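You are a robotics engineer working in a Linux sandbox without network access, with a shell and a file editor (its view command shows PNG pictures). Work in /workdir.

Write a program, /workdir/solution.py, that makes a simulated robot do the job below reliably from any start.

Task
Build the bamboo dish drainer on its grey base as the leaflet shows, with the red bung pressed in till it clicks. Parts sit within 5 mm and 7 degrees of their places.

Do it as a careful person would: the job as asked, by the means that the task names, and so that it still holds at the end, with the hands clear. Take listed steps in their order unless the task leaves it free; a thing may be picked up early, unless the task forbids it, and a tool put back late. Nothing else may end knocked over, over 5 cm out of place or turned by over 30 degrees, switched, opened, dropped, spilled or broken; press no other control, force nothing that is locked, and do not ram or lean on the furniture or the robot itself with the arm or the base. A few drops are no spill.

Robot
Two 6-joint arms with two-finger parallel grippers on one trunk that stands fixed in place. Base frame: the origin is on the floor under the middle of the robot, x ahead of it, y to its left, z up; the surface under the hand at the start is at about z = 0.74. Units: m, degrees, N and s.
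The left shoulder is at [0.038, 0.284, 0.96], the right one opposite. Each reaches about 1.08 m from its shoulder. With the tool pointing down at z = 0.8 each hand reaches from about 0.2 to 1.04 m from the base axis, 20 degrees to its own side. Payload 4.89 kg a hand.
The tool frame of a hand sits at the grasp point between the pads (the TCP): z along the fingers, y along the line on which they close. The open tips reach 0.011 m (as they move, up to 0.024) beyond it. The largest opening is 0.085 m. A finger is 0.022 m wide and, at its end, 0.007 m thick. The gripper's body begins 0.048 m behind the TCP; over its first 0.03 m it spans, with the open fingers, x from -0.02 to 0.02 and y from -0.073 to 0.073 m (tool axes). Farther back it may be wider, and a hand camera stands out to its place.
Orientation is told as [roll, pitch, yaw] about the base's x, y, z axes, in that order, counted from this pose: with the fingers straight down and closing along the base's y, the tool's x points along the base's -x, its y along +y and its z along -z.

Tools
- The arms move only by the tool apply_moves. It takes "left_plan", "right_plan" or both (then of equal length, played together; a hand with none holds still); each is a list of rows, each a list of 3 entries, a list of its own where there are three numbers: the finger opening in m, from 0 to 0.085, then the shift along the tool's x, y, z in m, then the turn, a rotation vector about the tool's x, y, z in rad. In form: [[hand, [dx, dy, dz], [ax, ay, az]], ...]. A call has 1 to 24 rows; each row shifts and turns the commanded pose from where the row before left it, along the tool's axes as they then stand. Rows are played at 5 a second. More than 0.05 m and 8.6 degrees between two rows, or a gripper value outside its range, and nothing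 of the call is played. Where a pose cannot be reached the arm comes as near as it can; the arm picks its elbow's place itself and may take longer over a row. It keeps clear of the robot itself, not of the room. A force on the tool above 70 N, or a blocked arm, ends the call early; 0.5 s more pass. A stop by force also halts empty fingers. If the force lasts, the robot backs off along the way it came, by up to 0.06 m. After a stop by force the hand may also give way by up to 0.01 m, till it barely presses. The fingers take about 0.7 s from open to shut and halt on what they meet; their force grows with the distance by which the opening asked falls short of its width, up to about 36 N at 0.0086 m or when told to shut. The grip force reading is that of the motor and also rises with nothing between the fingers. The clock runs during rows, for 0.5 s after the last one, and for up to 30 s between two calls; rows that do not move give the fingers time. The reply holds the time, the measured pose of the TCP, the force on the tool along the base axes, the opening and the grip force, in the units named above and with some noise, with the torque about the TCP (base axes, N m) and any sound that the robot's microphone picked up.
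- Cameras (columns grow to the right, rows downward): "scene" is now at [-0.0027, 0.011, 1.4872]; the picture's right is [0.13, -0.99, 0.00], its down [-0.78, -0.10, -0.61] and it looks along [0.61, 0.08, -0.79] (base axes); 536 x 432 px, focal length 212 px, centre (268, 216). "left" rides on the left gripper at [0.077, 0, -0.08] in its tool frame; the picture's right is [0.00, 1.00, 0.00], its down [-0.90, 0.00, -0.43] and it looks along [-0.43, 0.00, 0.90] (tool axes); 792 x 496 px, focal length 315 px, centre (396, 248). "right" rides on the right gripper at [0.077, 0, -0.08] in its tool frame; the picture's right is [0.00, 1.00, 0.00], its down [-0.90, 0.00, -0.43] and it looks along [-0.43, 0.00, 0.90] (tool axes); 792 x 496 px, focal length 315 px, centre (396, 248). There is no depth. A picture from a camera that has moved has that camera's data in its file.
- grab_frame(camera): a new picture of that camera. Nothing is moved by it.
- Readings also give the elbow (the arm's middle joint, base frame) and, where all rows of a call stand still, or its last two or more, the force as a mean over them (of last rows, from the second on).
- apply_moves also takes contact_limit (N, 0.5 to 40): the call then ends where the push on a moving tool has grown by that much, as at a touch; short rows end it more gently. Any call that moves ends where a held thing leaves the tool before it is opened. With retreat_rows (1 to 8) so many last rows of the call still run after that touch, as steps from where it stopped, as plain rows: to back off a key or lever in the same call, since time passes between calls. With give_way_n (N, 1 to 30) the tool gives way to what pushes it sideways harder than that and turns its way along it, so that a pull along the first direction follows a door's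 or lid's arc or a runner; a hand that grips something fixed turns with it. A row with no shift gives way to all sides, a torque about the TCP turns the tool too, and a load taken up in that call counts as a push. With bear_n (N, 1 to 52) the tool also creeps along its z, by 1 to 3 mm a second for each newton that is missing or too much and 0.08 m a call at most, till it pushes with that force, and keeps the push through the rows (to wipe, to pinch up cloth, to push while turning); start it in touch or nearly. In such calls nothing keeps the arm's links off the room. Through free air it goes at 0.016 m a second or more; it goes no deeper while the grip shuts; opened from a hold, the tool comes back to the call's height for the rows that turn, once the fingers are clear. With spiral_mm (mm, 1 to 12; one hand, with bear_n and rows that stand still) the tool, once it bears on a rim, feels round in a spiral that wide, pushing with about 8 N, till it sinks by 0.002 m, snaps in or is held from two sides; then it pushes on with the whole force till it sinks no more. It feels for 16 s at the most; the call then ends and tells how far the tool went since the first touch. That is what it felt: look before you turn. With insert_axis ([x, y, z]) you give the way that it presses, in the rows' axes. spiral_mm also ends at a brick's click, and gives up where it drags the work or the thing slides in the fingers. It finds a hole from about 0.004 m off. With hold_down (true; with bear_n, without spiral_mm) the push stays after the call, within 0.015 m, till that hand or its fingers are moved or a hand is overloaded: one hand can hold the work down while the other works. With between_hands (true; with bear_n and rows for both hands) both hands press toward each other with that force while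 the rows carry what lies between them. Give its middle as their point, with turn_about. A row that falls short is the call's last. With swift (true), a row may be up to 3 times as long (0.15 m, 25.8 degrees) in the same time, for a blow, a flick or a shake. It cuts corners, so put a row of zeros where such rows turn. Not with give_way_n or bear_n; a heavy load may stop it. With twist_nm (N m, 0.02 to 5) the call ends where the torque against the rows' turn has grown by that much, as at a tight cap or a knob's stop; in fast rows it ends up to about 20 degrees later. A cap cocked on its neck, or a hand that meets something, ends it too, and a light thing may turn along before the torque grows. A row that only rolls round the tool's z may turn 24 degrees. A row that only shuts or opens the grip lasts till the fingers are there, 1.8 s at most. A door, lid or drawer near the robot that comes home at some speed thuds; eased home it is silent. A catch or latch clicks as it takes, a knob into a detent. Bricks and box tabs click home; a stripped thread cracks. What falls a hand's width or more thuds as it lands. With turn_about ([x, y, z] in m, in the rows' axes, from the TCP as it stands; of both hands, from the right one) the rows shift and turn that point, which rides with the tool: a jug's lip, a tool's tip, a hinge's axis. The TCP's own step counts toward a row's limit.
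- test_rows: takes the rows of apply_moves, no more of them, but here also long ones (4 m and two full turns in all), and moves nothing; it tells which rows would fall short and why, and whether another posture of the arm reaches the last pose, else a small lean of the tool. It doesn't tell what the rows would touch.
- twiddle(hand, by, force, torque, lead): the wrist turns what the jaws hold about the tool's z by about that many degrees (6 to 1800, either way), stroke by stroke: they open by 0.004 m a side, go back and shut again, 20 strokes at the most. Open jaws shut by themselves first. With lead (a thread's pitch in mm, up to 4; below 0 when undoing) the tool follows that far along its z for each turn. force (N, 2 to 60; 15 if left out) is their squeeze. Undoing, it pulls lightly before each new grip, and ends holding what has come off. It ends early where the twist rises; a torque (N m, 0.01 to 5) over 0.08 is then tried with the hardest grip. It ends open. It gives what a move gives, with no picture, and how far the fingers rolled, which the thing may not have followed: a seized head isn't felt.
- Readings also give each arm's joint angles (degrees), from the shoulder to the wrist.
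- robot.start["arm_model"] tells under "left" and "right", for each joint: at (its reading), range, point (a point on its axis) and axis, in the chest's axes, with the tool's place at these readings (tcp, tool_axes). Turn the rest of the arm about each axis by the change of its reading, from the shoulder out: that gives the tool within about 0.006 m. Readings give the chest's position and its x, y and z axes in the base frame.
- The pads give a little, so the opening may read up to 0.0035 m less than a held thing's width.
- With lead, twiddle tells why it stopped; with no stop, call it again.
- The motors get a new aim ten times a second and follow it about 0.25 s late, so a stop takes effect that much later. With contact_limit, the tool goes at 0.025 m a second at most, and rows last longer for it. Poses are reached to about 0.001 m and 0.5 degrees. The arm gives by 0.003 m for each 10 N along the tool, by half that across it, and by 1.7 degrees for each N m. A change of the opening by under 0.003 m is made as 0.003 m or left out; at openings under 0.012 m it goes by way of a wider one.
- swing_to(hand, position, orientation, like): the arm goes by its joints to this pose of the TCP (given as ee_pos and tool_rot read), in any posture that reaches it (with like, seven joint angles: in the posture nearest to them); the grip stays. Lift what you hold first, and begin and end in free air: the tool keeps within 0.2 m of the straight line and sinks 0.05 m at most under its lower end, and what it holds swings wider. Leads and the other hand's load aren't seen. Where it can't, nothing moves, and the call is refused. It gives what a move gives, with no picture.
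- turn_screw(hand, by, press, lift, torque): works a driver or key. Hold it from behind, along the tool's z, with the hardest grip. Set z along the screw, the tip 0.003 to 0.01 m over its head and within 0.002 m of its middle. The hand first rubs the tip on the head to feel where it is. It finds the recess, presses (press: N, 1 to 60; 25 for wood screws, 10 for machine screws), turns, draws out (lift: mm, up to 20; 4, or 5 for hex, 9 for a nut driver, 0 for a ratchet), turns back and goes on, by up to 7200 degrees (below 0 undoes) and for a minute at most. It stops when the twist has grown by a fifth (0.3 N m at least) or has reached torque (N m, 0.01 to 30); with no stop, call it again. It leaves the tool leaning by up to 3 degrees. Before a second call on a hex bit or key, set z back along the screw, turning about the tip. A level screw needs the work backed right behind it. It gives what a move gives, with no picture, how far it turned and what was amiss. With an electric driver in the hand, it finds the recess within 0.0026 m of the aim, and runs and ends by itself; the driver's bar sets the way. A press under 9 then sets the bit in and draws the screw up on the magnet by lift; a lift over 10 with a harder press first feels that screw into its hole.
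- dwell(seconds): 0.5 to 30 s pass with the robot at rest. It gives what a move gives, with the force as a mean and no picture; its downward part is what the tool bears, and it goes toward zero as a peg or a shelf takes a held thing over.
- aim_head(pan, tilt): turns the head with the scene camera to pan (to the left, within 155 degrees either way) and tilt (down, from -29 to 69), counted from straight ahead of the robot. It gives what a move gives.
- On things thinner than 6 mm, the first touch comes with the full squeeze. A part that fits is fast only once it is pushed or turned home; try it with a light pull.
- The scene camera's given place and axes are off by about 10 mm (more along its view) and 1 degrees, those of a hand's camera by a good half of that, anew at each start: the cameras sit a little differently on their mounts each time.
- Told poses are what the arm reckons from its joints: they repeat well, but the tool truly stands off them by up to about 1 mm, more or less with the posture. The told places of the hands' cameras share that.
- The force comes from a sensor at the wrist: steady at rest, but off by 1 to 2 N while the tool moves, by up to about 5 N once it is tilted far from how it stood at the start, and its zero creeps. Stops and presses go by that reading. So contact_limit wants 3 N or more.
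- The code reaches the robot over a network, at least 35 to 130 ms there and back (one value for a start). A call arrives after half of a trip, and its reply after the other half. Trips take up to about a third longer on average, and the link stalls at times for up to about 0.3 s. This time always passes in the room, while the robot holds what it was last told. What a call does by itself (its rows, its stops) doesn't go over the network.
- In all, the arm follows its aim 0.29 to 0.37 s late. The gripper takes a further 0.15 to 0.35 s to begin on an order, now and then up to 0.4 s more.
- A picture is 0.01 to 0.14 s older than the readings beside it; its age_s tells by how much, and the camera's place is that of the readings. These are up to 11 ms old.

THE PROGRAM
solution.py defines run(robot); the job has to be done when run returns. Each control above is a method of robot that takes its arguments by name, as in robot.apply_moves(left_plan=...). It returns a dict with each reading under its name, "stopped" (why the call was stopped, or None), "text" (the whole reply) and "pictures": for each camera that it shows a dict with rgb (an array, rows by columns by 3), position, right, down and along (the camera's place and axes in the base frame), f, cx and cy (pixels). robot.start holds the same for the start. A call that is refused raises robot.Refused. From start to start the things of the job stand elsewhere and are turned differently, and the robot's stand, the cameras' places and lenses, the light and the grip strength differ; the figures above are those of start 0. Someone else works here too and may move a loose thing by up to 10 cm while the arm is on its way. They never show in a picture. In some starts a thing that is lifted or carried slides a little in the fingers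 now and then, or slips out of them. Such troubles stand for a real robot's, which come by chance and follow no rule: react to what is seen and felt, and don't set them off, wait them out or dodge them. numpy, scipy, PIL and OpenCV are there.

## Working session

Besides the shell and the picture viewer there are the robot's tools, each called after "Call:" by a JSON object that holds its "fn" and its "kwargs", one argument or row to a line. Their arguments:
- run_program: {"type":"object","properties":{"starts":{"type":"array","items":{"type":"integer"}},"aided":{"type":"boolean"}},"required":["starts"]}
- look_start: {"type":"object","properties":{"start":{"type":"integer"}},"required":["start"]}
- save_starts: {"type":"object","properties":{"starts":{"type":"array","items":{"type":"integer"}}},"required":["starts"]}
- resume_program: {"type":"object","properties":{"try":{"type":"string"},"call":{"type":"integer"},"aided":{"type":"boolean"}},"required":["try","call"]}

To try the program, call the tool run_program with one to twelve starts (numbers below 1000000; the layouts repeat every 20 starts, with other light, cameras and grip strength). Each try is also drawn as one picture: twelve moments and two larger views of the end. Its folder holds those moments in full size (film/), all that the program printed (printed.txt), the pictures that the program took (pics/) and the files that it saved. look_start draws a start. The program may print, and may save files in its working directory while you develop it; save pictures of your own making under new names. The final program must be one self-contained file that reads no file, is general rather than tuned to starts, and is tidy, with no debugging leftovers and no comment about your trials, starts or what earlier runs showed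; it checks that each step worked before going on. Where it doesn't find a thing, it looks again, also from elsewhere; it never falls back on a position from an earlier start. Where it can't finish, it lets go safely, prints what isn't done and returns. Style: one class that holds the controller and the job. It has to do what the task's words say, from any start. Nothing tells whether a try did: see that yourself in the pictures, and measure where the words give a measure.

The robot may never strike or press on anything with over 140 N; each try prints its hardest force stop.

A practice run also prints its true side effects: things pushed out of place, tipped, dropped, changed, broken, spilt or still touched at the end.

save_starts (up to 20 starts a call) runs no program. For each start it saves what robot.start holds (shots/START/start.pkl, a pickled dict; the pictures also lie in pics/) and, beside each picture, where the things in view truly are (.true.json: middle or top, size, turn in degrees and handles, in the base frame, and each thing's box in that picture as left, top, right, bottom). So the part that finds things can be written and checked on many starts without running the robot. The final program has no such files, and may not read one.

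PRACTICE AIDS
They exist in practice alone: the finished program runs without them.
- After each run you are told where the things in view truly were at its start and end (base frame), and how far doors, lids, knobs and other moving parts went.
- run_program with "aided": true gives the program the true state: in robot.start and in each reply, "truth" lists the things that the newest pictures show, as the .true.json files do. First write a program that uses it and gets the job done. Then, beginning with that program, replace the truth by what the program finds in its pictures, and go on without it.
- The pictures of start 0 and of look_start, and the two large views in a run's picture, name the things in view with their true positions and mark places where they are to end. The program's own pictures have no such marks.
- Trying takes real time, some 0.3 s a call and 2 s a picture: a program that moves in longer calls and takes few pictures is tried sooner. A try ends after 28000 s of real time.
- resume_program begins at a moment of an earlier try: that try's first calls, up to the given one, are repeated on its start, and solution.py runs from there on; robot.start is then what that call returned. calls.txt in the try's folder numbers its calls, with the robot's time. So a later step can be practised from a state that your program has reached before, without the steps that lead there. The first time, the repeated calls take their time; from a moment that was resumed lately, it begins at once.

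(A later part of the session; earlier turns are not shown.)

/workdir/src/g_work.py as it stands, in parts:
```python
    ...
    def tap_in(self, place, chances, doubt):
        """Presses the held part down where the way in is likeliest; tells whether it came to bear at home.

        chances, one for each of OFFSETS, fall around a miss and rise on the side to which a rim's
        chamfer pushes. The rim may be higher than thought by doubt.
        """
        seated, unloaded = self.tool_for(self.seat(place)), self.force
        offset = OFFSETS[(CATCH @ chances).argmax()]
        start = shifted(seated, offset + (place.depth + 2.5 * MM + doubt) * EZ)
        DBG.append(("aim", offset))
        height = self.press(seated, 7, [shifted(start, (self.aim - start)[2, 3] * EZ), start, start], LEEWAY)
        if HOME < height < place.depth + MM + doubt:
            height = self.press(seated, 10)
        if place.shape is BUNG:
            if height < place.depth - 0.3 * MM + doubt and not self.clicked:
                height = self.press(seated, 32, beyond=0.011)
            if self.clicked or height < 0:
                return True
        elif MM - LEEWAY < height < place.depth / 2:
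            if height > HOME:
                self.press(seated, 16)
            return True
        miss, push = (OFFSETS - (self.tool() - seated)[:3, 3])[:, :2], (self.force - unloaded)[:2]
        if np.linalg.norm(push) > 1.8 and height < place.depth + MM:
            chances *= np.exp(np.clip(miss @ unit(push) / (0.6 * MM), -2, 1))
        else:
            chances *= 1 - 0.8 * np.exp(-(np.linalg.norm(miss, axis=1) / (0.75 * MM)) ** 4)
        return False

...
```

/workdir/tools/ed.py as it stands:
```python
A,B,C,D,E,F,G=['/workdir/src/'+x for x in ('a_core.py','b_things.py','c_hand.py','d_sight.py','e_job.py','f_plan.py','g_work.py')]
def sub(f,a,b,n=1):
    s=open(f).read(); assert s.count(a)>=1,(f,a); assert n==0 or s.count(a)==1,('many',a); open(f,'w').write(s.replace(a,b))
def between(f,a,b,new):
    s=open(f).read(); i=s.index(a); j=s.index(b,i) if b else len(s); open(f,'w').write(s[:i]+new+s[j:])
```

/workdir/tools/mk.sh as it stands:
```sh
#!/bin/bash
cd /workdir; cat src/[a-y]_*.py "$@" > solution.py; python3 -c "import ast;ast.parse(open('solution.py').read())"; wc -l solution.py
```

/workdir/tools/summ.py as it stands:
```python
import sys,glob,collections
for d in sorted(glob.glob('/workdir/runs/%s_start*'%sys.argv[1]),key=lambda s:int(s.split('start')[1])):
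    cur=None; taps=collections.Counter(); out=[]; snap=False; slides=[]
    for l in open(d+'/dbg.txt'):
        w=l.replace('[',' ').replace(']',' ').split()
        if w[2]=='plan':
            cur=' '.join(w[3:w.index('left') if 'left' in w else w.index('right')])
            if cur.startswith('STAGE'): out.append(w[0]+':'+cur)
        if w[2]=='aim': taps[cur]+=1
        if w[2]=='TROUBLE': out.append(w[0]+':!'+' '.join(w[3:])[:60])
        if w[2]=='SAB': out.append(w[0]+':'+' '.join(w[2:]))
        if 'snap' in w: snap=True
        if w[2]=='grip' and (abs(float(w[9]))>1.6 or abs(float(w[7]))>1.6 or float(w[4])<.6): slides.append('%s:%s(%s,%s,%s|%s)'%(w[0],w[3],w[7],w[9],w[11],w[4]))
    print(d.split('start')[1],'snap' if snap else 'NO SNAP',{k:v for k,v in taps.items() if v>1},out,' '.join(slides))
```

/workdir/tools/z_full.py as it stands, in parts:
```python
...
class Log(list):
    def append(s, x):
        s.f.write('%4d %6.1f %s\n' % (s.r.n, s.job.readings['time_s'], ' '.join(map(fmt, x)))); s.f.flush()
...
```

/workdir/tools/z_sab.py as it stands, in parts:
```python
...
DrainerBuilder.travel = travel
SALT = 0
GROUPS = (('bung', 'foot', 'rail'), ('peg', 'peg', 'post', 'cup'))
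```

Call:
{"fn": "run_program", "kwargs": {
  "starts": [208,209,210,211,212,213,214,215,216,217,218,219]
}}

```text
start 208: the program ran to its end; ended at 562 s after 245 calls; force stops 0; side effects: none; picture: runs/019_start208/film.png
truly, at the start (base frame, m): notched drainer foot middle [0.481, 0.486, 0.752], turned 100.0 degrees; drilled drainer rail middle [0.5, 0.421, 0.761], turned 0.0 degrees; notched drainer foot middle [0.471, 0.274, 0.76], turned -124.0 degrees; drilled drainer rail middle [0.5, 0.369, 0.761], turned 0.0 degrees; plate peg middle [0.595, -0.281, 0.799], turned -83.0 degrees; plate peg middle [0.601, -0.33, 0.799], turned -83.0 degrees; plate peg middle [0.542, -0.236, 0.799], turned -83.0 degrees; plate peg middle [0.548, -0.286, 0.799], turned -83.0 degrees; plate peg middle [0.553, -0.336, 0.799], turned -83.0 degrees; tall glass post middle [0.59, -0.231, 0.823], turned -83.0 degrees; plate peg middle [0.559, -0.385, 0.799], turned -83.0 degrees; plate peg middle [0.494, -0.242, 0.799], turned -83.0 degrees; plate peg middle [0.5, -0.292, 0.799], turned -83.0 degrees; plate peg middle [0.506, -0.341, 0.799], turned -83.0 degrees; plate peg middle [0.511, -0.391, 0.799], turned -83.0 degrees; tall glass post middle [0.607, -0.38, 0.823], turned -83.0 degrees
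truly, at the end (base frame, m): notched drainer foot middle [0.53, -0.061, 0.758], turned 90.0 degrees; drilled drainer rail middle [0.572, 0.044, 0.763], turned -90.0 degrees; notched drainer foot middle [0.53, 0.149, 0.758], turned -90.0 degrees; drilled drainer rail middle [0.488, 0.044, 0.763], turned -90.0 degrees; plate peg middle [0.488, 0.027, 0.81], turned 9.0 degrees; plate peg middle [0.488, -0.005, 0.81], turned -1.0 degrees; plate peg middle [0.572, -0.004, 0.81], turned -24.0 degrees; plate peg middle [0.488, 0.124, 0.81], turned -38.0 degrees; plate peg middle [0.488, 0.091, 0.81], turned -14.0 degrees; tall glass post middle [0.572, -0.036, 0.834], turned -60.0 degrees; plate peg middle [0.488, 0.059, 0.81], turned -11.0 degrees; plate peg middle [0.573, 0.124, 0.81], turned -65.0 degrees; plate peg middle [0.573, 0.092, 0.81], turned -21.0 degrees; plate peg middle [0.572, 0.06, 0.81], turned -20.0 degrees; plate peg middle [0.572, 0.028, 0.81], turned -20.0 degrees; tall glass post middle [0.488, -0.037, 0.834], turned -48.0 degrees
The drainer is built.
calls 245 t 561.8

start 209: the program ran to its end; ended at 555 s after 239 calls; force stops 0; side effects: none; picture: runs/019_start209/film.png
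truly, at the start (base frame, m): notched drainer foot middle [0.48, 0.317, 0.76], turned -90.0 degrees; drilled drainer rail middle [0.5, 0.421, 0.761], turned 0.0 degrees; notched drainer foot middle [0.48, 0.265, 0.76], turned -90.0 degrees; drilled drainer rail middle [0.5, 0.369, 0.761], turned 0.0 degrees; plate peg middle [0.607, -0.306, 0.799], turned -85.0 degrees; plate peg middle [0.612, -0.356, 0.799], turned -85.0 degrees; plate peg middle [0.555, -0.261, 0.799], turned -85.0 degrees; plate peg middle [0.559, -0.31, 0.799], turned -85.0 degrees; plate peg middle [0.564, -0.36, 0.799], turned -85.0 degrees; tall glass post middle [0.603, -0.257, 0.823], turned -85.0 degrees; plate peg middle [0.568, -0.41, 0.799], turned -85.0 degrees; plate peg middle [0.507, -0.265, 0.799], turned -85.0 degrees; plate peg middle [0.512, -0.314, 0.799], turned -85.0 degrees; plate peg middle [0.516, -0.364, 0.799], turned -85.0 degrees; plate peg middle [0.52, -0.414, 0.799], turned -85.0 degrees; tall glass post middle [0.616, -0.406, 0.823], turned -85.0 degrees
truly, at the end (base frame, m): notched drainer foot middle [0.53, -0.061, 0.758], turned -90.0 degrees; drilled drainer rail middle [0.488, 0.044, 0.763], turned -90.0 degrees; notched drainer foot middle [0.53, 0.149, 0.758], turned -90.0 degrees; drilled drainer rail middle [0.572, 0.044, 0.763], turned -90.0 degrees; plate peg middle [0.487, 0.028, 0.81], turned 9.0 degrees; plate peg middle [0.487, -0.004, 0.81], turned 6.0 degrees; plate peg middle [0.572, -0.004, 0.81], turned -31.0 degrees; plate peg middle [0.488, 0.124, 0.81], turned -44.0 degrees; plate peg middle [0.487, 0.092, 0.81], turned -14.0 degrees; tall glass post middle [0.571, -0.036, 0.834], turned -55.0 degrees; plate peg middle [0.487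, 0.06, 0.81], turned -37.0 degrees; plate peg middle [0.572, 0.124, 0.81], turned -60.0 degrees; plate peg middle [0.572, 0.092, 0.81], turned -16.0 degrees; plate peg middle [0.572, 0.06, 0.81], turned -35.0 degrees; plate peg middle [0.571, 0.028, 0.81], turned -17.0 degrees; tall glass post middle [0.487, -0.036, 0.834], turned -37.0 degrees
The drainer is built.
calls 239 t 554.7

start 210: the program ran to its end; ended at 565 s after 253 calls; force stops 0; side effects: none; picture: runs/019_start210/film.png
truly, at the start (base frame, m): notched drainer foot middle [0.53, 0.367, 0.76], turned -90.0 degrees; drilled drainer rail middle [0.55, 0.471, 0.761], turned 0.0 degrees; notched drainer foot middle [0.518, 0.3, 0.76], turned -80.0 degrees; drilled drainer rail middle [0.55, 0.419, 0.761], turned 0.0 degrees; plate peg middle [0.62, -0.243, 0.799], turned -88.0 degrees; plate peg middle [0.622, -0.293, 0.799], turned -88.0 degrees; plate peg middle [0.57, -0.195, 0.799], turned -88.0 degrees; plate peg middle [0.572, -0.245, 0.799], turned -88.0 degrees; plate peg middle [0.574, -0.295, 0.799], turned -88.0 degrees; tall glass post middle [0.618, -0.193, 0.823], turned -88.0 degrees; plate peg middle [0.575, -0.345, 0.799], turned -88.0 degrees; plate peg middle [0.522, -0.197, 0.799], turned -88.0 degrees; plate peg middle [0.524, -0.247, 0.799], turned -88.0 degrees; plate peg middle [0.526, -0.297, 0.799], turned -88.0 degrees; plate peg middle [0.527, -0.347, 0.799], turned -88.0 degrees; tall glass post middle [0.623, -0.343, 0.823], turned -88.0 degrees
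truly, at the end (base frame, m): notched drainer foot middle [0.58, -0.011, 0.758], turned -90.0 degrees; drilled drainer rail middle [0.622, 0.094, 0.763], turned -90.0 degrees; notched drainer foot middle [0.58, 0.199, 0.758], turned -90.0 degrees; drilled drainer rail middle [0.538, 0.094, 0.763], turned -90.0 degrees; plate peg middle [0.538, 0.078, 0.81], turned -67.0 degrees; plate peg middle [0.539, 0.046, 0.81], turned 16.0 degrees; plate peg middle [0.622, 0.046, 0.81], turned -40.0 degrees; plate peg middle [0.538, 0.174, 0.81], turned -42.0 degrees; plate peg middle [0.538, 0.142, 0.81], turned -27.0 degrees; tall glass post middle [0.622, 0.014, 0.834], turned -75.0 degrees; plate peg middle [0.538, 0.11, 0.81], turned -21.0 degrees; plate peg middle [0.622, 0.174, 0.81], turned -66.0 degrees; plate peg middle [0.622, 0.142, 0.81], turned -32.0 degrees; plate peg middle [0.622, 0.11, 0.81], turned -36.0 degrees; plate peg middle [0.622, 0.078, 0.81], turned -16.0 degrees; tall glass post middle [0.538, 0.014, 0.834], turned -56.0 degrees
Trouble: the cup is no longer where it was
The drainer is built.
calls 253 t 564.6

start 211: the program ran to its end; ended at 542 s after 241 calls; force stops 0; side effects: none; picture: runs/019_start211/film.png
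truly, at the start (base frame, m): notched drainer foot middle [0.628, 0.34, 0.76], turned -94.0 degrees; drilled drainer rail middle [0.655, 0.442, 0.761], turned -4.0 degrees; notched drainer foot middle [0.624, 0.288, 0.76], turned -94.0 degrees; drilled drainer rail middle [0.651, 0.391, 0.761], turned -4.0 degrees; plate peg middle [0.748, -0.285, 0.799], turned -86.0 degrees; plate peg middle [0.751, -0.335, 0.799], turned -86.0 degrees; plate peg middle [0.697, -0.238, 0.799], turned -86.0 degrees; plate peg middle [0.7, -0.288, 0.799], turned -86.0 degrees; plate peg middle [0.704, -0.338, 0.799], turned -86.0 degrees; tall glass post middle [0.745, -0.235, 0.823], turned -86.0 degrees; plate peg middle [0.707, -0.388, 0.799], turned -86.0 degrees; plate peg middle [0.649, -0.242, 0.799], turned -86.0 degrees; plate peg middle [0.652, -0.292, 0.799], turned -86.0 degrees; plate peg middle [0.656, -0.341, 0.799], turned -86.0 degrees; plate peg middle [0.659, -0.391, 0.799], turned -86.0 degrees; tall glass post middle [0.755, -0.385, 0.823], turned -86.0 degrees
truly, at the end (base frame, m): notched drainer foot middle [0.68, -0.062, 0.758], turned -90.0 degrees; drilled drainer rail middle [0.638, 0.043, 0.763], turned -90.0 degrees; notched drainer foot middle [0.681, 0.148, 0.758], turned -90.0 degrees; drilled drainer rail middle [0.722, 0.043, 0.763], turned -90.0 degrees; plate peg middle [0.638, 0.027, 0.81], turned 1.0 degrees; plate peg middle [0.638, -0.005, 0.81], turned 2.0 degrees; plate peg middle [0.722, -0.005, 0.81], turned -26.0 degrees; plate peg middle [0.638, 0.123, 0.81], turned -56.0 degrees; plate peg middle [0.638, 0.091, 0.81], turned -24.0 degrees; tall glass post middle [0.722, -0.037, 0.834], turned -76.0 degrees; plate peg middle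 [0.638, 0.059, 0.81], turned -10.0 degrees; plate peg middle [0.722, 0.123, 0.81], turned -64.0 degrees; plate peg middle [0.722, 0.091, 0.81], turned -25.0 degrees; plate peg middle [0.722, 0.059, 0.81], turned -20.0 degrees; plate peg middle [0.722, 0.027, 0.81], turned -20.0 degrees; tall glass post middle [0.638, -0.037, 0.834], turned -43.0 degrees
The drainer is built.
calls 241 t 542.2

start 212: the program ran to its end; ended at 586 s after 253 calls; force stops 0; side effects: none; picture: runs/019_start212/film.png
truly, at the start (base frame, m): notched drainer foot middle [0.627, 0.411, 0.76], turned -95.0 degrees; drilled drainer rail middle [0.656, 0.512, 0.761], turned -5.0 degrees; notched drainer foot middle [0.622, 0.359, 0.76], turned -95.0 degrees; drilled drainer rail middle [0.651, 0.461, 0.761], turned -5.0 degrees; plate peg middle [0.758, -0.187, 0.799], turned -92.0 degrees; plate peg middle [0.755, -0.237, 0.799], turned -92.0 degrees; plate peg middle [0.712, -0.135, 0.799], turned -92.0 degrees; plate peg middle [0.71, -0.185, 0.799], turned -92.0 degrees; plate peg middle [0.707, -0.235, 0.799], turned -92.0 degrees; tall glass post middle [0.76, -0.137, 0.823], turned -92.0 degrees; plate peg middle [0.705, -0.285, 0.799], turned -92.0 degrees; plate peg middle [0.664, -0.133, 0.799], turned -92.0 degrees; plate peg middle [0.662, -0.183, 0.799], turned -92.0 degrees; plate peg middle [0.659, -0.233, 0.799], turned -92.0 degrees; plate peg middle [0.657, -0.283, 0.799], turned -92.0 degrees; tall glass post middle [0.753, -0.287, 0.823], turned -92.0 degrees
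truly, at the end (base frame, m): notched drainer foot middle [0.681, 0.038, 0.758], turned -90.0 degrees; drilled drainer rail middle [0.639, 0.143, 0.763], turned -90.0 degrees; notched drainer foot middle [0.681, 0.248, 0.758], turned -90.0 degrees; drilled drainer rail middle [0.723, 0.143, 0.763], turned -90.0 degrees; plate peg middle [0.638, 0.095, 0.81], turned -79.0 degrees; plate peg middle [0.639, 0.127, 0.81], turned -69.0 degrees; plate peg middle [0.639, 0.159, 0.81], turned -48.0 degrees; plate peg middle [0.639, 0.191, 0.81], turned -39.0 degrees; plate peg middle [0.639, 0.223, 0.81], turned -67.0 degrees; tall glass post middle [0.638, 0.063, 0.834], turned -75.0 degrees; plate peg middle [0.724, 0.095, 0.81], turned -35.0 degrees; plate peg middle [0.723, 0.127, 0.81], turned -48.0 degrees; plate peg middle [0.723, 0.159, 0.81], turned -39.0 degrees; plate peg middle [0.723, 0.191, 0.81], turned -44.0 degrees; plate peg middle [0.723, 0.223, 0.81], turned -63.0 degrees; tall glass post middle [0.723, 0.063, 0.834], turned -65.0 degrees
The drainer is built.
calls 253 t 585.6

start 213: the program ran to its end; ended at 551 s after 244 calls; force stops 0; side effects: none; picture: runs/019_start213/film.png
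truly, at the start (base frame, m): notched drainer foot middle [0.63, 0.417, 0.76], turned -90.0 degrees; drilled drainer rail middle [0.65, 0.521, 0.761], turned 0.0 degrees; notched drainer foot middle [0.63, 0.365, 0.76], turned -90.0 degrees; drilled drainer rail middle [0.65, 0.469, 0.761], turned 0.0 degrees; plate peg middle [0.747, -0.193, 0.799], turned -87.0 degrees; plate peg middle [0.75, -0.243, 0.799], turned -87.0 degrees; plate peg middle [0.697, -0.145, 0.799], turned -87.0 degrees; plate peg middle [0.699, -0.195, 0.799], turned -87.0 degrees; plate peg middle [0.702, -0.245, 0.799], turned -87.0 degrees; tall glass post middle [0.745, -0.143, 0.823], turned -87.0 degrees; plate peg middle [0.704, -0.295, 0.799], turned -87.0 degrees; plate peg middle [0.649, -0.147, 0.799], turned -87.0 degrees; plate peg middle [0.651, -0.197, 0.799], turned -87.0 degrees; plate peg middle [0.654, -0.247, 0.799], turned -87.0 degrees; plate peg middle [0.656, -0.297, 0.799], turned -87.0 degrees; tall glass post middle [0.752, -0.293, 0.823], turned -87.0 degrees
truly, at the end (base frame, m): notched drainer foot middle [0.681, 0.038, 0.758], turned -90.0 degrees; drilled drainer rail middle [0.639, 0.144, 0.763], turned -90.0 degrees; notched drainer foot middle [0.68, 0.248, 0.758], turned -90.0 degrees; drilled drainer rail middle [0.723, 0.143, 0.763], turned -90.0 degrees; plate peg middle [0.638, 0.127, 0.81], turned -76.0 degrees; plate peg middle [0.639, 0.096, 0.81], turned -72.0 degrees; plate peg middle [0.723, 0.095, 0.81], turned -43.0 degrees; plate peg middle [0.639, 0.224, 0.81], turned -71.0 degrees; plate peg middle [0.639, 0.192, 0.81], turned -29.0 degrees; tall glass post middle [0.723, 0.063, 0.834], turned -86.0 degrees; plate peg middle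 [0.638, 0.159, 0.81], turned -44.0 degrees; plate peg middle [0.723, 0.224, 0.81], turned -52.0 degrees; plate peg middle [0.723, 0.192, 0.81], turned -31.0 degrees; plate peg middle [0.723, 0.16, 0.81], turned -28.0 degrees; plate peg middle [0.723, 0.127, 0.81], turned -30.0 degrees; tall glass post middle [0.639, 0.063, 0.834], turned -54.0 degrees
The drainer is built.
calls 244 t 550.7

start 214: the program ran to its end; ended at 579 s after 259 calls; force stops 0; side effects: none; picture: runs/019_start214/film.png
truly, at the start (base frame, m): notched drainer foot middle [0.527, 0.373, 0.76], turned -93.0 degrees; drilled drainer rail middle [0.553, 0.475, 0.761], turned -3.0 degrees; notched drainer foot middle [0.524, 0.321, 0.76], turned -93.0 degrees; drilled drainer rail middle [0.55, 0.423, 0.761], turned -3.0 degrees; plate peg middle [0.628, -0.231, 0.799], turned -88.0 degrees; plate peg middle [0.63, -0.281, 0.799], turned -88.0 degrees; plate peg middle [0.578, -0.183, 0.799], turned -88.0 degrees; plate peg middle [0.58, -0.233, 0.799], turned -88.0 degrees; plate peg middle [0.582, -0.283, 0.799], turned -88.0 degrees; tall glass post middle [0.626, -0.181, 0.823], turned -88.0 degrees; plate peg middle [0.585, -0.333, 0.799], turned -88.0 degrees; plate peg middle [0.53, -0.185, 0.799], turned -88.0 degrees; plate peg middle [0.532, -0.235, 0.799], turned -88.0 degrees; plate peg middle [0.535, -0.285, 0.799], turned -88.0 degrees; plate peg middle [0.537, -0.335, 0.799], turned -88.0 degrees; tall glass post middle [0.632, -0.331, 0.823], turned -88.0 degrees
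truly, at the end (base frame, m): notched drainer foot middle [0.58, -0.012, 0.758], turned -90.0 degrees; drilled drainer rail middle [0.622, 0.094, 0.763], turned -90.0 degrees; notched drainer foot middle [0.58, 0.198, 0.758], turned -90.0 degrees; drilled drainer rail middle [0.538, 0.094, 0.763], turned -90.0 degrees; plate peg middle [0.538, 0.077, 0.81], turned -4.0 degrees; plate peg middle [0.538, 0.046, 0.81], turned 12.0 degrees; plate peg middle [0.622, 0.046, 0.81], turned -57.0 degrees; plate peg middle [0.538, 0.174, 0.81], turned -45.0 degrees; plate peg middle [0.538, 0.142, 0.81], turned -25.0 degrees; tall glass post middle [0.622, 0.014, 0.834], turned -78.0 degrees; plate peg middle [0.538, 0.11, 0.81], turned -16.0 degrees; plate peg middle [0.621, 0.174, 0.81], turned -72.0 degrees; plate peg middle [0.622, 0.142, 0.81], turned -42.0 degrees; plate peg middle [0.622, 0.11, 0.81], turned -44.0 degrees; plate peg middle [0.622, 0.078, 0.81], turned -18.0 degrees; tall glass post middle [0.538, 0.014, 0.834], turned -50.0 degrees
Trouble: the rail has left the fingers
The drainer is built.
calls 259 t 578.7

start 215: the program ran to its end; ended at 553 s after 246 calls; force stops 0; side effects: none; picture: runs/019_start215/film.png
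truly, at the start (base frame, m): notched drainer foot middle [0.53, 0.367, 0.76], turned -90.0 degrees; drilled drainer rail middle [0.55, 0.471, 0.761], turned 0.0 degrees; notched drainer foot middle [0.523, 0.292, 0.76], turned 81.0 degrees; drilled drainer rail middle [0.55, 0.419, 0.761], turned 0.0 degrees; plate peg middle [0.634, -0.239, 0.799], turned -87.0 degrees; plate peg middle [0.637, -0.289, 0.799], turned -87.0 degrees; plate peg middle [0.583, -0.192, 0.799], turned -87.0 degrees; plate peg middle [0.586, -0.242, 0.799], turned -87.0 degrees; plate peg middle [0.589, -0.292, 0.799], turned -87.0 degrees; tall glass post middle [0.631, -0.189, 0.823], turned -87.0 degrees; plate peg middle [0.592, -0.342, 0.799], turned -87.0 degrees; plate peg middle [0.535, -0.195, 0.799], turned -87.0 degrees; plate peg middle [0.538, -0.245, 0.799], turned -87.0 degrees; plate peg middle [0.541, -0.295, 0.799], turned -87.0 degrees; plate peg middle [0.544, -0.345, 0.799], turned -87.0 degrees; tall glass post middle [0.64, -0.339, 0.823], turned -87.0 degrees
truly, at the end (base frame, m): notched drainer foot middle [0.581, -0.011, 0.758], turned -90.0 degrees; drilled drainer rail middle [0.539, 0.094, 0.763], turned -90.0 degrees; notched drainer foot middle [0.581, 0.199, 0.758], turned 90.0 degrees; drilled drainer rail middle [0.623, 0.093, 0.763], turned -90.0 degrees; plate peg middle [0.539, 0.078, 0.81], turned -3.0 degrees; plate peg middle [0.539, 0.046, 0.81], turned 13.0 degrees; plate peg middle [0.623, 0.045, 0.81], turned -50.0 degrees; plate peg middle [0.539, 0.174, 0.81], turned -48.0 degrees; plate peg middle [0.539, 0.142, 0.81], turned -21.0 degrees; tall glass post middle [0.623, 0.013, 0.834], turned -65.0 degrees; plate peg middle [0.54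, 0.11, 0.81], turned -20.0 degrees; plate peg middle [0.623, 0.173, 0.81], turned -65.0 degrees; plate peg middle [0.623, 0.141, 0.81], turned -33.0 degrees; plate peg middle [0.623, 0.109, 0.81], turned -29.0 degrees; plate peg middle [0.623, 0.078, 0.81], turned -21.0 degrees; tall glass post middle [0.539, 0.014, 0.834], turned -45.0 degrees
The drainer is built.
calls 246 t 553.4

start 216: the program ran to its end; ended at 540 s after 241 calls; force stops 0; side effects: none; picture: runs/019_start216/film.png
truly, at the start (base frame, m): notched drainer foot middle [0.526, 0.416, 0.76], turned -95.0 degrees; drilled drainer rail middle [0.555, 0.518, 0.761], turned -5.0 degrees; notched drainer foot middle [0.521, 0.364, 0.76], turned -95.0 degrees; drilled drainer rail middle [0.55, 0.466, 0.761], turned -5.0 degrees; plate peg middle [0.64, -0.2, 0.799], turned -81.0 degrees; plate peg middle [0.647, -0.249, 0.799], turned -81.0 degrees; plate peg middle [0.584, -0.158, 0.799], turned -81.0 degrees; plate peg middle [0.592, -0.207, 0.799], turned -81.0 degrees; plate peg middle [0.6, -0.257, 0.799], turned -81.0 degrees; tall glass post middle [0.632, -0.15, 0.823], turned -81.0 degrees; plate peg middle [0.608, -0.306, 0.799], turned -81.0 degrees; plate peg middle [0.537, -0.166, 0.799], turned -81.0 degrees; plate peg middle [0.545, -0.215, 0.799], turned -81.0 degrees; plate peg middle [0.553, -0.264, 0.799], turned -81.0 degrees; plate peg middle [0.561, -0.314, 0.799], turned -81.0 degrees; tall glass post middle [0.655, -0.299, 0.823], turned -81.0 degrees
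truly, at the end (base frame, m): notched drainer foot middle [0.58, 0.038, 0.758], turned -90.0 degrees; drilled drainer rail middle [0.538, 0.143, 0.763], turned -90.0 degrees; notched drainer foot middle [0.58, 0.249, 0.758], turned -90.0 degrees; drilled drainer rail middle [0.622, 0.143, 0.763], turned -90.0 degrees; plate peg middle [0.538, 0.127, 0.81], turned -71.0 degrees; plate peg middle [0.538, 0.095, 0.81], turned 7.0 degrees; plate peg middle [0.623, 0.095, 0.81], turned -29.0 degrees; plate peg middle [0.538, 0.223, 0.81], turned -45.0 degrees; plate peg middle [0.538, 0.191, 0.81], turned -26.0 degrees; tall glass post middle [0.622, 0.063, 0.834], turned -58.0 degrees; plate peg middle [0.538, 0.159, 0.81], turned -24.0 degrees; plate peg middle [0.622, 0.223, 0.81], turned -49.0 degrees; plate peg middle [0.622, 0.191, 0.81], turned -36.0 degrees; plate peg middle [0.622, 0.159, 0.81], turned -30.0 degrees; plate peg middle [0.622, 0.127, 0.81], turned -12.0 degrees; tall glass post middle [0.538, 0.063, 0.834], turned -54.0 degrees
The drainer is built.
calls 241 t 540.1

start 217: the program ran to its end; ended at 616 s after 263 calls; force stops 0; side effects: none; picture: runs/019_start217/film.png
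truly, at the start (base frame, m): notched drainer foot middle [0.68, 0.417, 0.76], turned -90.0 degrees; drilled drainer rail middle [0.7, 0.521, 0.761], turned 0.0 degrees; notched drainer foot middle [0.699, 0.582, 0.749], turned 88.0 degrees; drilled drainer rail middle [0.7, 0.469, 0.761], turned 0.0 degrees; plate peg middle [0.805, -0.202, 0.799], turned -90.0 degrees; plate peg middle [0.805, -0.252, 0.799], turned -90.0 degrees; plate peg middle [0.757, -0.152, 0.799], turned -90.0 degrees; plate peg middle [0.757, -0.202, 0.799], turned -90.0 degrees; plate peg middle [0.757, -0.252, 0.799], turned -90.0 degrees; tall glass post middle [0.805, -0.152, 0.823], turned -90.0 degrees; plate peg middle [0.757, -0.302, 0.799], turned -90.0 degrees; plate peg middle [0.709, -0.152, 0.799], turned -90.0 degrees; plate peg middle [0.709, -0.202, 0.799], turned -90.0 degrees; plate peg middle [0.709, -0.252, 0.799], turned -90.0 degrees; plate peg middle [0.709, -0.302, 0.799], turned -90.0 degrees; tall glass post middle [0.805, -0.302, 0.823], turned -90.0 degrees
truly, at the end (base frame, m): notched drainer foot middle [0.73, 0.249, 0.758], turned -90.0 degrees; drilled drainer rail middle [0.773, 0.143, 0.763], turned -90.0 degrees; notched drainer foot middle [0.73, 0.039, 0.758], turned -90.0 degrees; drilled drainer rail middle [0.688, 0.144, 0.763], turned -90.0 degrees; plate peg middle [0.689, 0.127, 0.81], turned -88.0 degrees; plate peg middle [0.689, 0.096, 0.81], turned 9.0 degrees; plate peg middle [0.773, 0.095, 0.81], turned -38.0 degrees; plate peg middle [0.688, 0.224, 0.81], turned -51.0 degrees; plate peg middle [0.689, 0.191, 0.81], turned -43.0 degrees; tall glass post middle [0.773, 0.064, 0.834], turned -59.0 degrees; plate peg middle [0.688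, 0.16, 0.81], turned -58.0 degrees; plate peg middle [0.772, 0.223, 0.81], turned -54.0 degrees; plate peg middle [0.773, 0.192, 0.81], turned -115.0 degrees; plate peg middle [0.773, 0.159, 0.81], turned -100.0 degrees; plate peg middle [0.773, 0.127, 0.81], turned -22.0 degrees; tall glass post middle [0.688, 0.063, 0.834], turned -59.0 degrees
The drainer is built.
calls 263 t 615.8

start 218: the program ran to its end; ended at 561 s after 243 calls; force stops 0; side effects: none; picture: runs/019_start218/film.png
truly, at the start (base frame, m): notched drainer foot middle [0.63, 0.255, 0.76], turned 87.0 degrees; drilled drainer rail middle [0.7, 0.371, 0.761], turned 0.0 degrees; notched drainer foot middle [0.68, 0.215, 0.76], turned -90.0 degrees; drilled drainer rail middle [0.7, 0.319, 0.761], turned 0.0 degrees; plate peg middle [0.806, -0.35, 0.799], turned -95.0 degrees; plate peg middle [0.801, -0.4, 0.799], turned -95.0 degrees; plate peg middle [0.762, -0.296, 0.799], turned -95.0 degrees; plate peg middle [0.758, -0.346, 0.799], turned -95.0 degrees; plate peg middle [0.754, -0.396, 0.799], turned -95.0 degrees; tall glass post middle [0.81, -0.301, 0.823], turned -95.0 degrees; plate peg middle [0.749, -0.446, 0.799], turned -95.0 degrees; plate peg middle [0.715, -0.292, 0.799], turned -95.0 degrees; plate peg middle [0.71, -0.342, 0.799], turned -95.0 degrees; plate peg middle [0.706, -0.392, 0.799], turned -95.0 degrees; plate peg middle [0.701, -0.442, 0.799], turned -95.0 degrees; tall glass post middle [0.797, -0.45, 0.823], turned -95.0 degrees
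truly, at the end (base frame, m): notched drainer foot middle [0.731, 0.098, 0.758], turned 90.0 degrees; drilled drainer rail middle [0.689, -0.007, 0.763], turned -90.0 degrees; notched drainer foot middle [0.73, -0.112, 0.758], turned -90.0 degrees; drilled drainer rail middle [0.773, -0.007, 0.763], turned -90.0 degrees; plate peg middle [0.689, -0.055, 0.81], turned -72.0 degrees; plate peg middle [0.688, -0.023, 0.81], turned 2.0 degrees; plate peg middle [0.688, 0.009, 0.81], turned -29.0 degrees; plate peg middle [0.689, 0.041, 0.81], turned -18.0 degrees; plate peg middle [0.689, 0.073, 0.81], turned -51.0 degrees; tall glass post middle [0.688, -0.087, 0.834], turned -85.0 degrees; plate peg middle [0.772, -0.055, 0.81], turned -40.0 degrees; plate peg middle [0.773, -0.023, 0.81], turned -32.0 degrees; plate peg middle [0.773, 0.009, 0.81], turned -36.0 degrees; plate peg middle [0.773, 0.041, 0.81], turned -16.0 degrees; plate peg middle [0.773, 0.073, 0.81], turned -48.0 degrees; tall glass post middle [0.773, -0.087, 0.834], turned -61.0 degrees
The drainer is built.
calls 243 t 560.6

start 219: the program ran to its end; ended at 527 s after 241 calls; force stops 0; side effects: none; picture: runs/019_start219/film.png
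truly, at the start (base frame, m): notched drainer foot middle [0.53, 0.417, 0.76], turned -90.0 degrees; drilled drainer rail middle [0.555, 0.55, 0.761], turned 159.0 degrees; notched drainer foot middle [0.54, 0.354, 0.76], turned 77.0 degrees; drilled drainer rail middle [0.55, 0.469, 0.761], turned 0.0 degrees; plate peg middle [0.633, -0.181, 0.799], turned -87.0 degrees; plate peg middle [0.635, -0.23, 0.799], turned -87.0 degrees; plate peg middle [0.583, -0.133, 0.799], turned -87.0 degrees; plate peg middle [0.585, -0.183, 0.799], turned -87.0 degrees; plate peg middle [0.587, -0.233, 0.799], turned -87.0 degrees; tall glass post middle [0.63, -0.131, 0.823], turned -87.0 degrees; plate peg middle [0.59, -0.283, 0.799], turned -87.0 degrees; plate peg middle [0.535, -0.135, 0.799], turned -87.0 degrees; plate peg middle [0.537, -0.185, 0.799], turned -87.0 degrees; plate peg middle [0.539, -0.235, 0.799], turned -87.0 degrees; plate peg middle [0.542, -0.285, 0.799], turned -87.0 degrees; tall glass post middle [0.638, -0.28, 0.823], turned -87.0 degrees
truly, at the end (base frame, m): notched drainer foot middle [0.58, 0.248, 0.758], turned -90.0 degrees; drilled drainer rail middle [0.538, 0.144, 0.763], turned 90.0 degrees; notched drainer foot middle [0.58, 0.038, 0.758], turned 90.0 degrees; drilled drainer rail middle [0.623, 0.144, 0.763], turned -90.0 degrees; plate peg middle [0.538, 0.128, 0.81], turned -68.0 degrees; plate peg middle [0.538, 0.096, 0.81], turned -4.0 degrees; plate peg middle [0.623, 0.096, 0.81], turned -51.0 degrees; plate peg middle [0.539, 0.224, 0.81], turned -58.0 degrees; plate peg middle [0.539, 0.192, 0.81], turned -40.0 degrees; tall glass post middle [0.623, 0.064, 0.834], turned -67.0 degrees; plate peg middle [0.538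, 0.159, 0.81], turned -18.0 degrees; plate peg middle [0.623, 0.224, 0.81], turned -55.0 degrees; plate peg middle [0.623, 0.192, 0.81], turned -43.0 degrees; plate peg middle [0.623, 0.159, 0.81], turned -50.0 degrees; plate peg middle [0.623, 0.128, 0.81], turned -3.0 degrees; tall glass post middle [0.538, 0.064, 0.834], turned -39.0 degrees
The drainer is built.
calls 241 t 527.3
```

```bash
cd /workdir; python3 tools/summ.py 019; ls runs/019_start208 runs/019_start208/film; cat tools/lib.py | head -60; cat tools/ov.py
```

```text
208 snap {'near peg 2': 2} [] 36:bung(-0.92,1.66,0.47|0.87)
209 snap {} [] 
210 snap {} ['228:!the cup is no longer where it was'] 
211 snap {} [] 
212 snap {} ['29:STAGE bung'] 
213 snap {'far rail': 2} [] 
214 snap {} ['72:!the rail has left the fingers'] 36:bung(0.29,3.46,0.02|0.97) 86:rail(-0.45,4.38,-0.23|1.00)
215 snap {} [] 
216 snap {} [] 
217 snap {} ['57:STAGE foot', '68:STAGE foot'] 97:rail(-0.56,3.74,-0.13|0.99)
218 snap {'bung': 2} [] 
219 snap {} [] 73:rail(-0.73,3.85,-0.37|0.98) 84:rail(-0.75,3.04,-0.45|0.97)
runs/019_start208:
calls.txt
dbg.txt
film
film.png
log.pkl
pics
printed.txt
solution.py
state.pkl

runs/019_start208/film:
00_0s.png
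01_23s.png
02_49s.png
03_120s.png
04_141s.png
05_179s.png
06_214s.png
07_271s.png
08_322s.png
09_401s.png
10_474s.png
11_562s.png
import glob,pickle,sys,time,json,os
_src=''.join(open(f).read() for f in sorted(glob.glob('/workdir/src/[a-y]_*.py')))
open('/tmp/_sol.py','w').write(_src)
exec(compile(_src,'/tmp/_sol.py','exec'))
np.set_printoptions(precision=2,suppress=True,linewidth=200)
def campose(p): return make_pose(Rotation.from_matrix(np.c_[p['right'],p['down'],p['along']]).as_matrix(),p['position'])
def toolof(st,h): return make_pose(Rotation.from_euler('xyz',st[h+'_tool_rot'],degrees=True).as_matrix()@TOOL_DOWN,st[h+'_ee_pos'])
def md(d): return np.r_[d[:3]*1000,d[3:]/DEG]
def draw(v,items,s=2,crop=True,pad=12):
    """items: (shape,pose,boxes,carrier)"""
    S=[(Sighting(sh,p,v,b,c),p) for sh,p,b,c in items]; S=[x for x in S if len(x[0].points)]
    lo,hi=np.array([0,0]),np.array(v.rgb.shape[1::-1])
    if crop and S:
        uv=np.vstack([v.project(carry_points(g.carrier@p,g.points)) for g,p in S]); lo=np.maximum(uv.min(0)-pad,0).astype(int); hi=(uv.max(0)+pad).astype(int)
    im=cv2.resize(np.clip(255*(v.rgb[lo[1]:hi[1],lo[0]:hi[0],::-1]/255)**.8,0,255).astype('u1'),None,fx=s,fy=s,interpolation=cv2.INTER_CUBIC)
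    for g,p in S:
        m,w,_,_=g.measure(p,1.5)
        for q,mi,wi in zip(v.project(carry_points(g.carrier@p,g.points)),m,w):
            c=(255,0,0) if wi<.3 else (0,255,0) if abs(mi)<.8 else (0,0,255)
            x,y=((q-lo+.5)*s-.5).round().astype(int); k=2 if s>1.5 else 1; im[max(y,0):y+k,max(x,0):x+k]=c
    return np.ascontiguousarray(im[::-1,::-1] if v.gap is not None else im)
def tile(ims,W=1600):
    rows=[];cur=[];w=0
    for im in ims:
        im=im[:,:W]
        if w+im.shape[1]>W: rows.append(cur);cur=[];w=0
        cur.append(im);w+=im.shape[1]
    rows.append(cur); out=[]
    for r in rows:
        h=max(i.shape[0] for i in r); x=np.hstack([np.pad(i,((0,h-i.shape[0]),(0,0),(0,0))) for i in r]); out.append(np.pad(x,((0,0),(0,W-x.shape[1]),(0,0))))
    return np.vstack(out)
def label(im,t): cv2.putText(im,str(t),(2,14),0,.5,(0,255,255),2); return im
def readlog(d):
    out=[]
    with open(d+'/log.pkl','rb') as f:
        while True:
            try: out.append(pickle.load(f))
            except Exception: break
    return out
def decode(rep):
    rep=dict(rep); rep['pictures']={k:dict(p,rgb=cv2.imdecode(p['rgb'],1)) for k,p in rep.get('pictures',{}).items()}; return rep
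class Done(Exception): pass
class Replay:
    class Refused(Exception): pass
    def __init__(s,d): s.log=readlog(d); s.start=decode(s.log[0][2]); s.n=0
    def __getattr__(s,name):
        def call(**kw):
            s.n+=1
            if s.n>=len(s.log): raise Done()
            if s.log[s.n][0]!=name: raise Done('diverged %d %s %s'%(s.n,name,s.log[s.n][0]))
            return decode(s.log[s.n][2])
        return call
def show(job):
    for t in job.things: print('  ', t.shape.name, t.centre*1000, 'axis', t.pose[:3, 2], 'yaw %.1f' % (heading(t.pose)/DEG))
SHAPES={s.name:s for s in STOCK}
def jobat(L,n):
    """the job's state just before the picture of call n, and that view"""
    rep=decode(L[n][2]); sn=rep['snap']; m=n
    while 'time_s' not in L[m][2] or L[m][0]=='grab_frame': m-=1
    job=DrainerBuilder(SimpleNamespace(start=decode(L[0][2]))); job.readings=L[m][2]
# ov.py run:call ... : overlay of the held thing, or of the last thing let go
exec(open('/workdir/tools/lib.py').read())
ims=[]; LL={}
for a in sys.argv[1:]:
    r,n=a.split(':'); r=r.replace('s','_start'); L=LL.setdefault(r,None) or readlog('runs/'+r); LL[r]=L; job,v=jobat(L,int(n))
    if job.held: t=job.held; lk=[(v,v.hand_boxes,v.tool)]; f=fit_pose(t.shape,t.pose,lk,GRIPPED); it=[(t.shape,f.pose,v.hand_boxes,v.tool)]
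    else: t=job.things[-1]; lk=job.looks([v],t); f=fit_pose(t.shape,t.pose,lk,SETTLED*freedom(t.shape),job.at_rest(t)); it=[(t.shape,f.pose,lk[0][1],np.eye(4))]
    im=draw(v,it,s=3,pad=25); k=min(1,520/im.shape[0],500/im.shape[1])
    ims.append(label(np.ascontiguousarray(cv2.resize(im,None,fx=k,fy=k,interpolation=cv2.INTER_AREA)),a[1:]+' %.2f'%f.support))
cv2.imwrite('v/b.png',tile(ims,1600))
```

View /workdir/runs/019_start217/film.png

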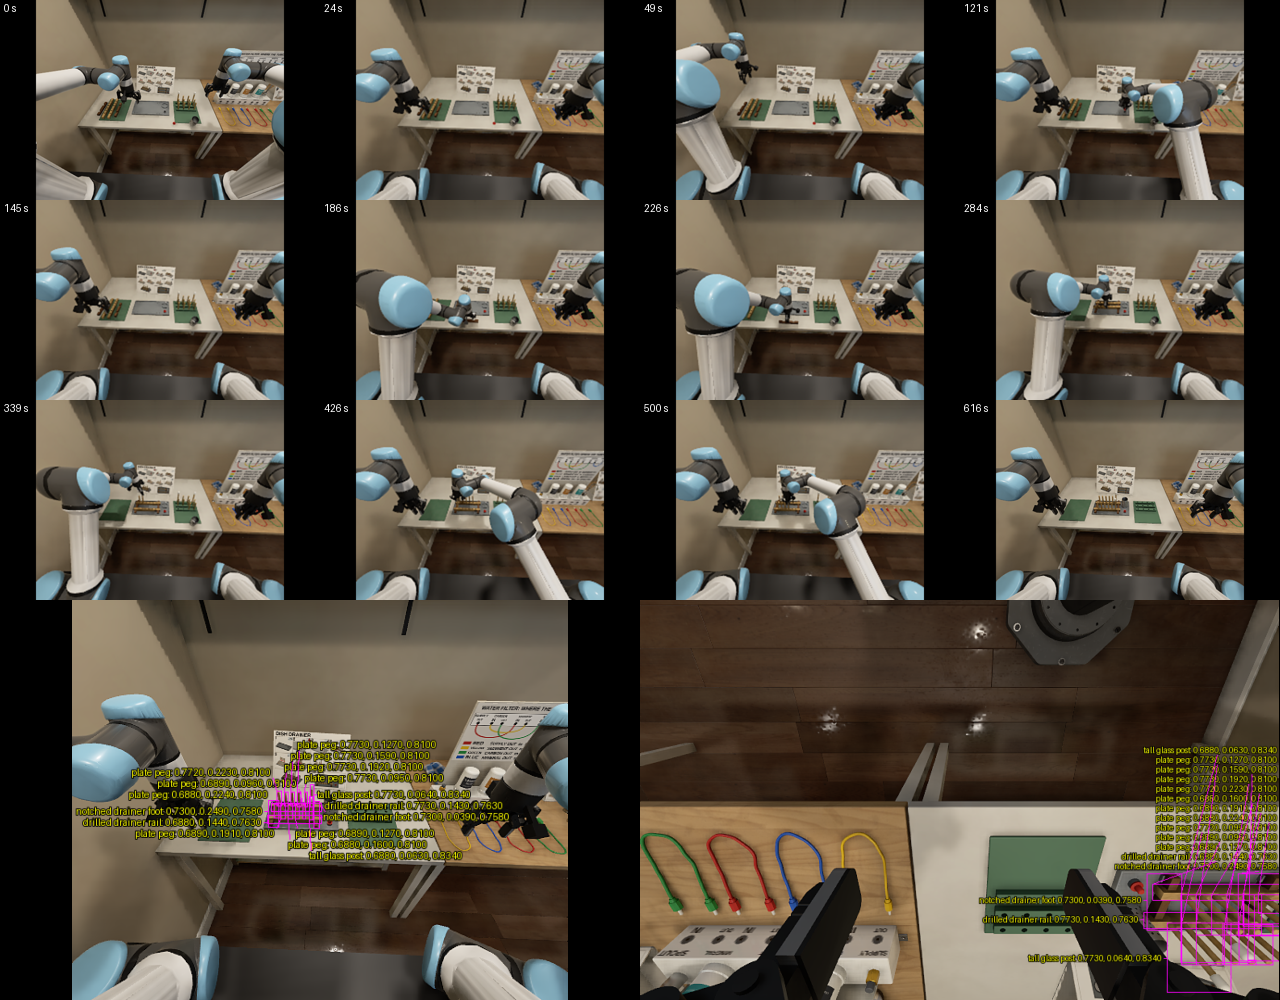

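```bash
cd /workdir; ls runs/019_start208/pics | tail -8; cat runs/019_start208/pics/$(ls runs/019_start208/pics | grep json | tail -1) | head -c 600; tail -5 runs/019_start208/calls.txt | cut -c1-200; grep -c . runs/019_start208/calls.txt; grep -i -n "snap\|click" runs/019_start208/calls.txt | cut -c1-200 | head; cat runs/019_start208/printed.txt
```

```text
274_right.json
274_right.png
276_right.json
276_right.png
278_right.json
278_right.png
280_right.json
280_right.png
{"position": [0.5522, -0.1267, 1.1238], "right": [-0.9845, -0.1757, 0.0052], "down": [-0.1478, 0.8436, 0.5162], "along": [-0.0951, 0.5075, -0.8564], "f": 315.4, "cx": 396.0, "cy": 248.0, "age_s": 0.052}241 553.0 s apply_moves
242 553.1 s grab_frame
243 556.5 s apply_moves
244 556.7 s grab_frame
245 561.8 s apply_moves
245
The drainer is built.
calls 245 t 561.8
```

```bash
cd /workdir; cat > tools/ends.py <<'EOF'
# ends.py RUN: the last hand picture of each try, cropped to the drainer
import sys,glob,json,cv2,numpy as np
ims=[]
for d in sorted(sum((glob.glob('/workdir/runs/%s_start*'%r) for r in sys.argv[1:]),[]),key=lambda s:int(s.split('start')[1])):
    f=sorted(glob.glob(d+'/pics/*_right.png')+glob.glob(d+'/pics/*_left.png'),key=lambda s:int(s.split('/')[-1].split('_')[0]))[-1]
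    im=cv2.imread(f)[::-1,::-1][150:470,230:560]
    im=np.ascontiguousarray(cv2.resize((255*(im/255)**.8).astype('u1'),None,fx=1.2,fy=1.2,interpolation=cv2.INTER_CUBIC)); cv2.putText(im,d.split('start')[1],(4,18),0,.6,(0,0,255),2); ims.append(im)
while len(ims)%4: ims.append(ims[0]*0)
cv2.imwrite('/workdir/v/ends.png',np.vstack([np.hstack(ims[i:i+4]) for i in range(0,len(ims),4)]))
EOF
python3 tools/ends.py 019
```

```text
(no output)
```

View /workdir/v/ends.png

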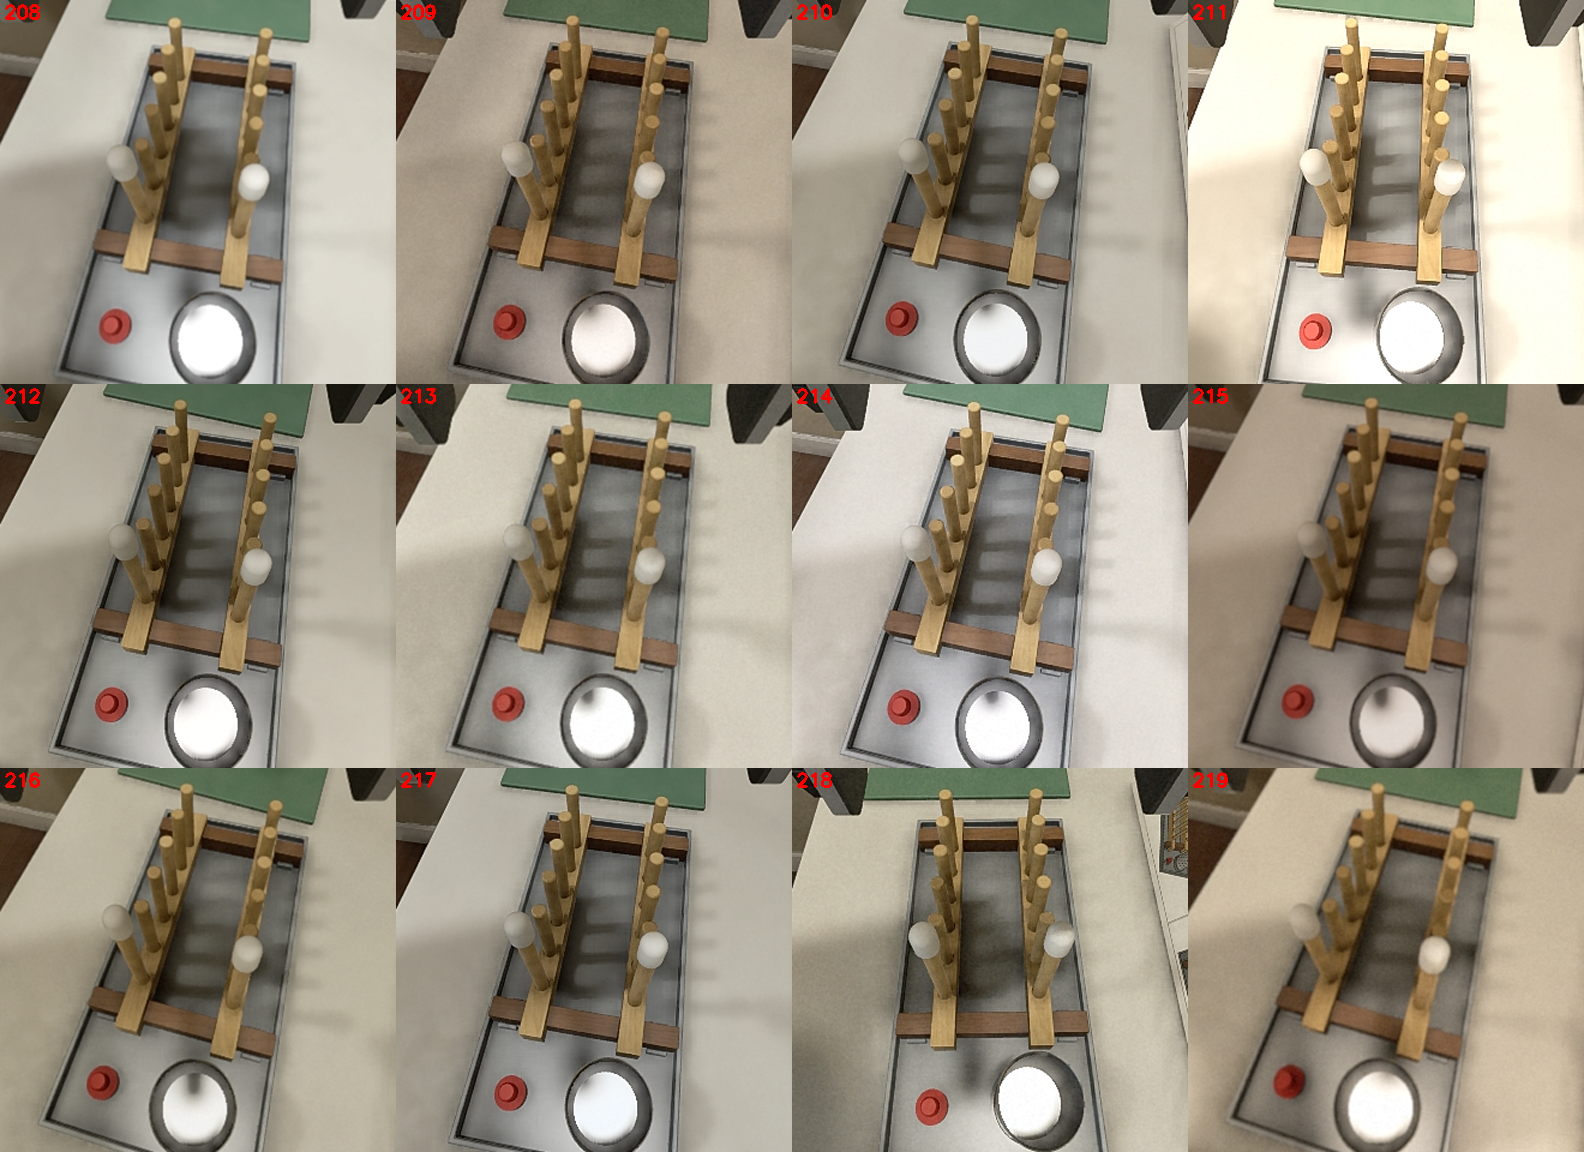

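```bash
cd /workdir; python3 - <<'EOF'
exec(open('/workdir/tools/ed.py').read())
sub(G,'''            if self.clicked or height < 0:
                return True
''','''            if self.clicked or height < 0:
                print("The bung has clicked home." if self.clicked else "The bung is home, but no click was heard.")
                return True
''')
EOF
sed -i 's/^SALT = 0/SALT = 1/' tools/z_sab.py; tools/mk.sh tools/z_dev.py tools/z_full.py tools/z_sab.py
```

```text
1785 solution.py
```

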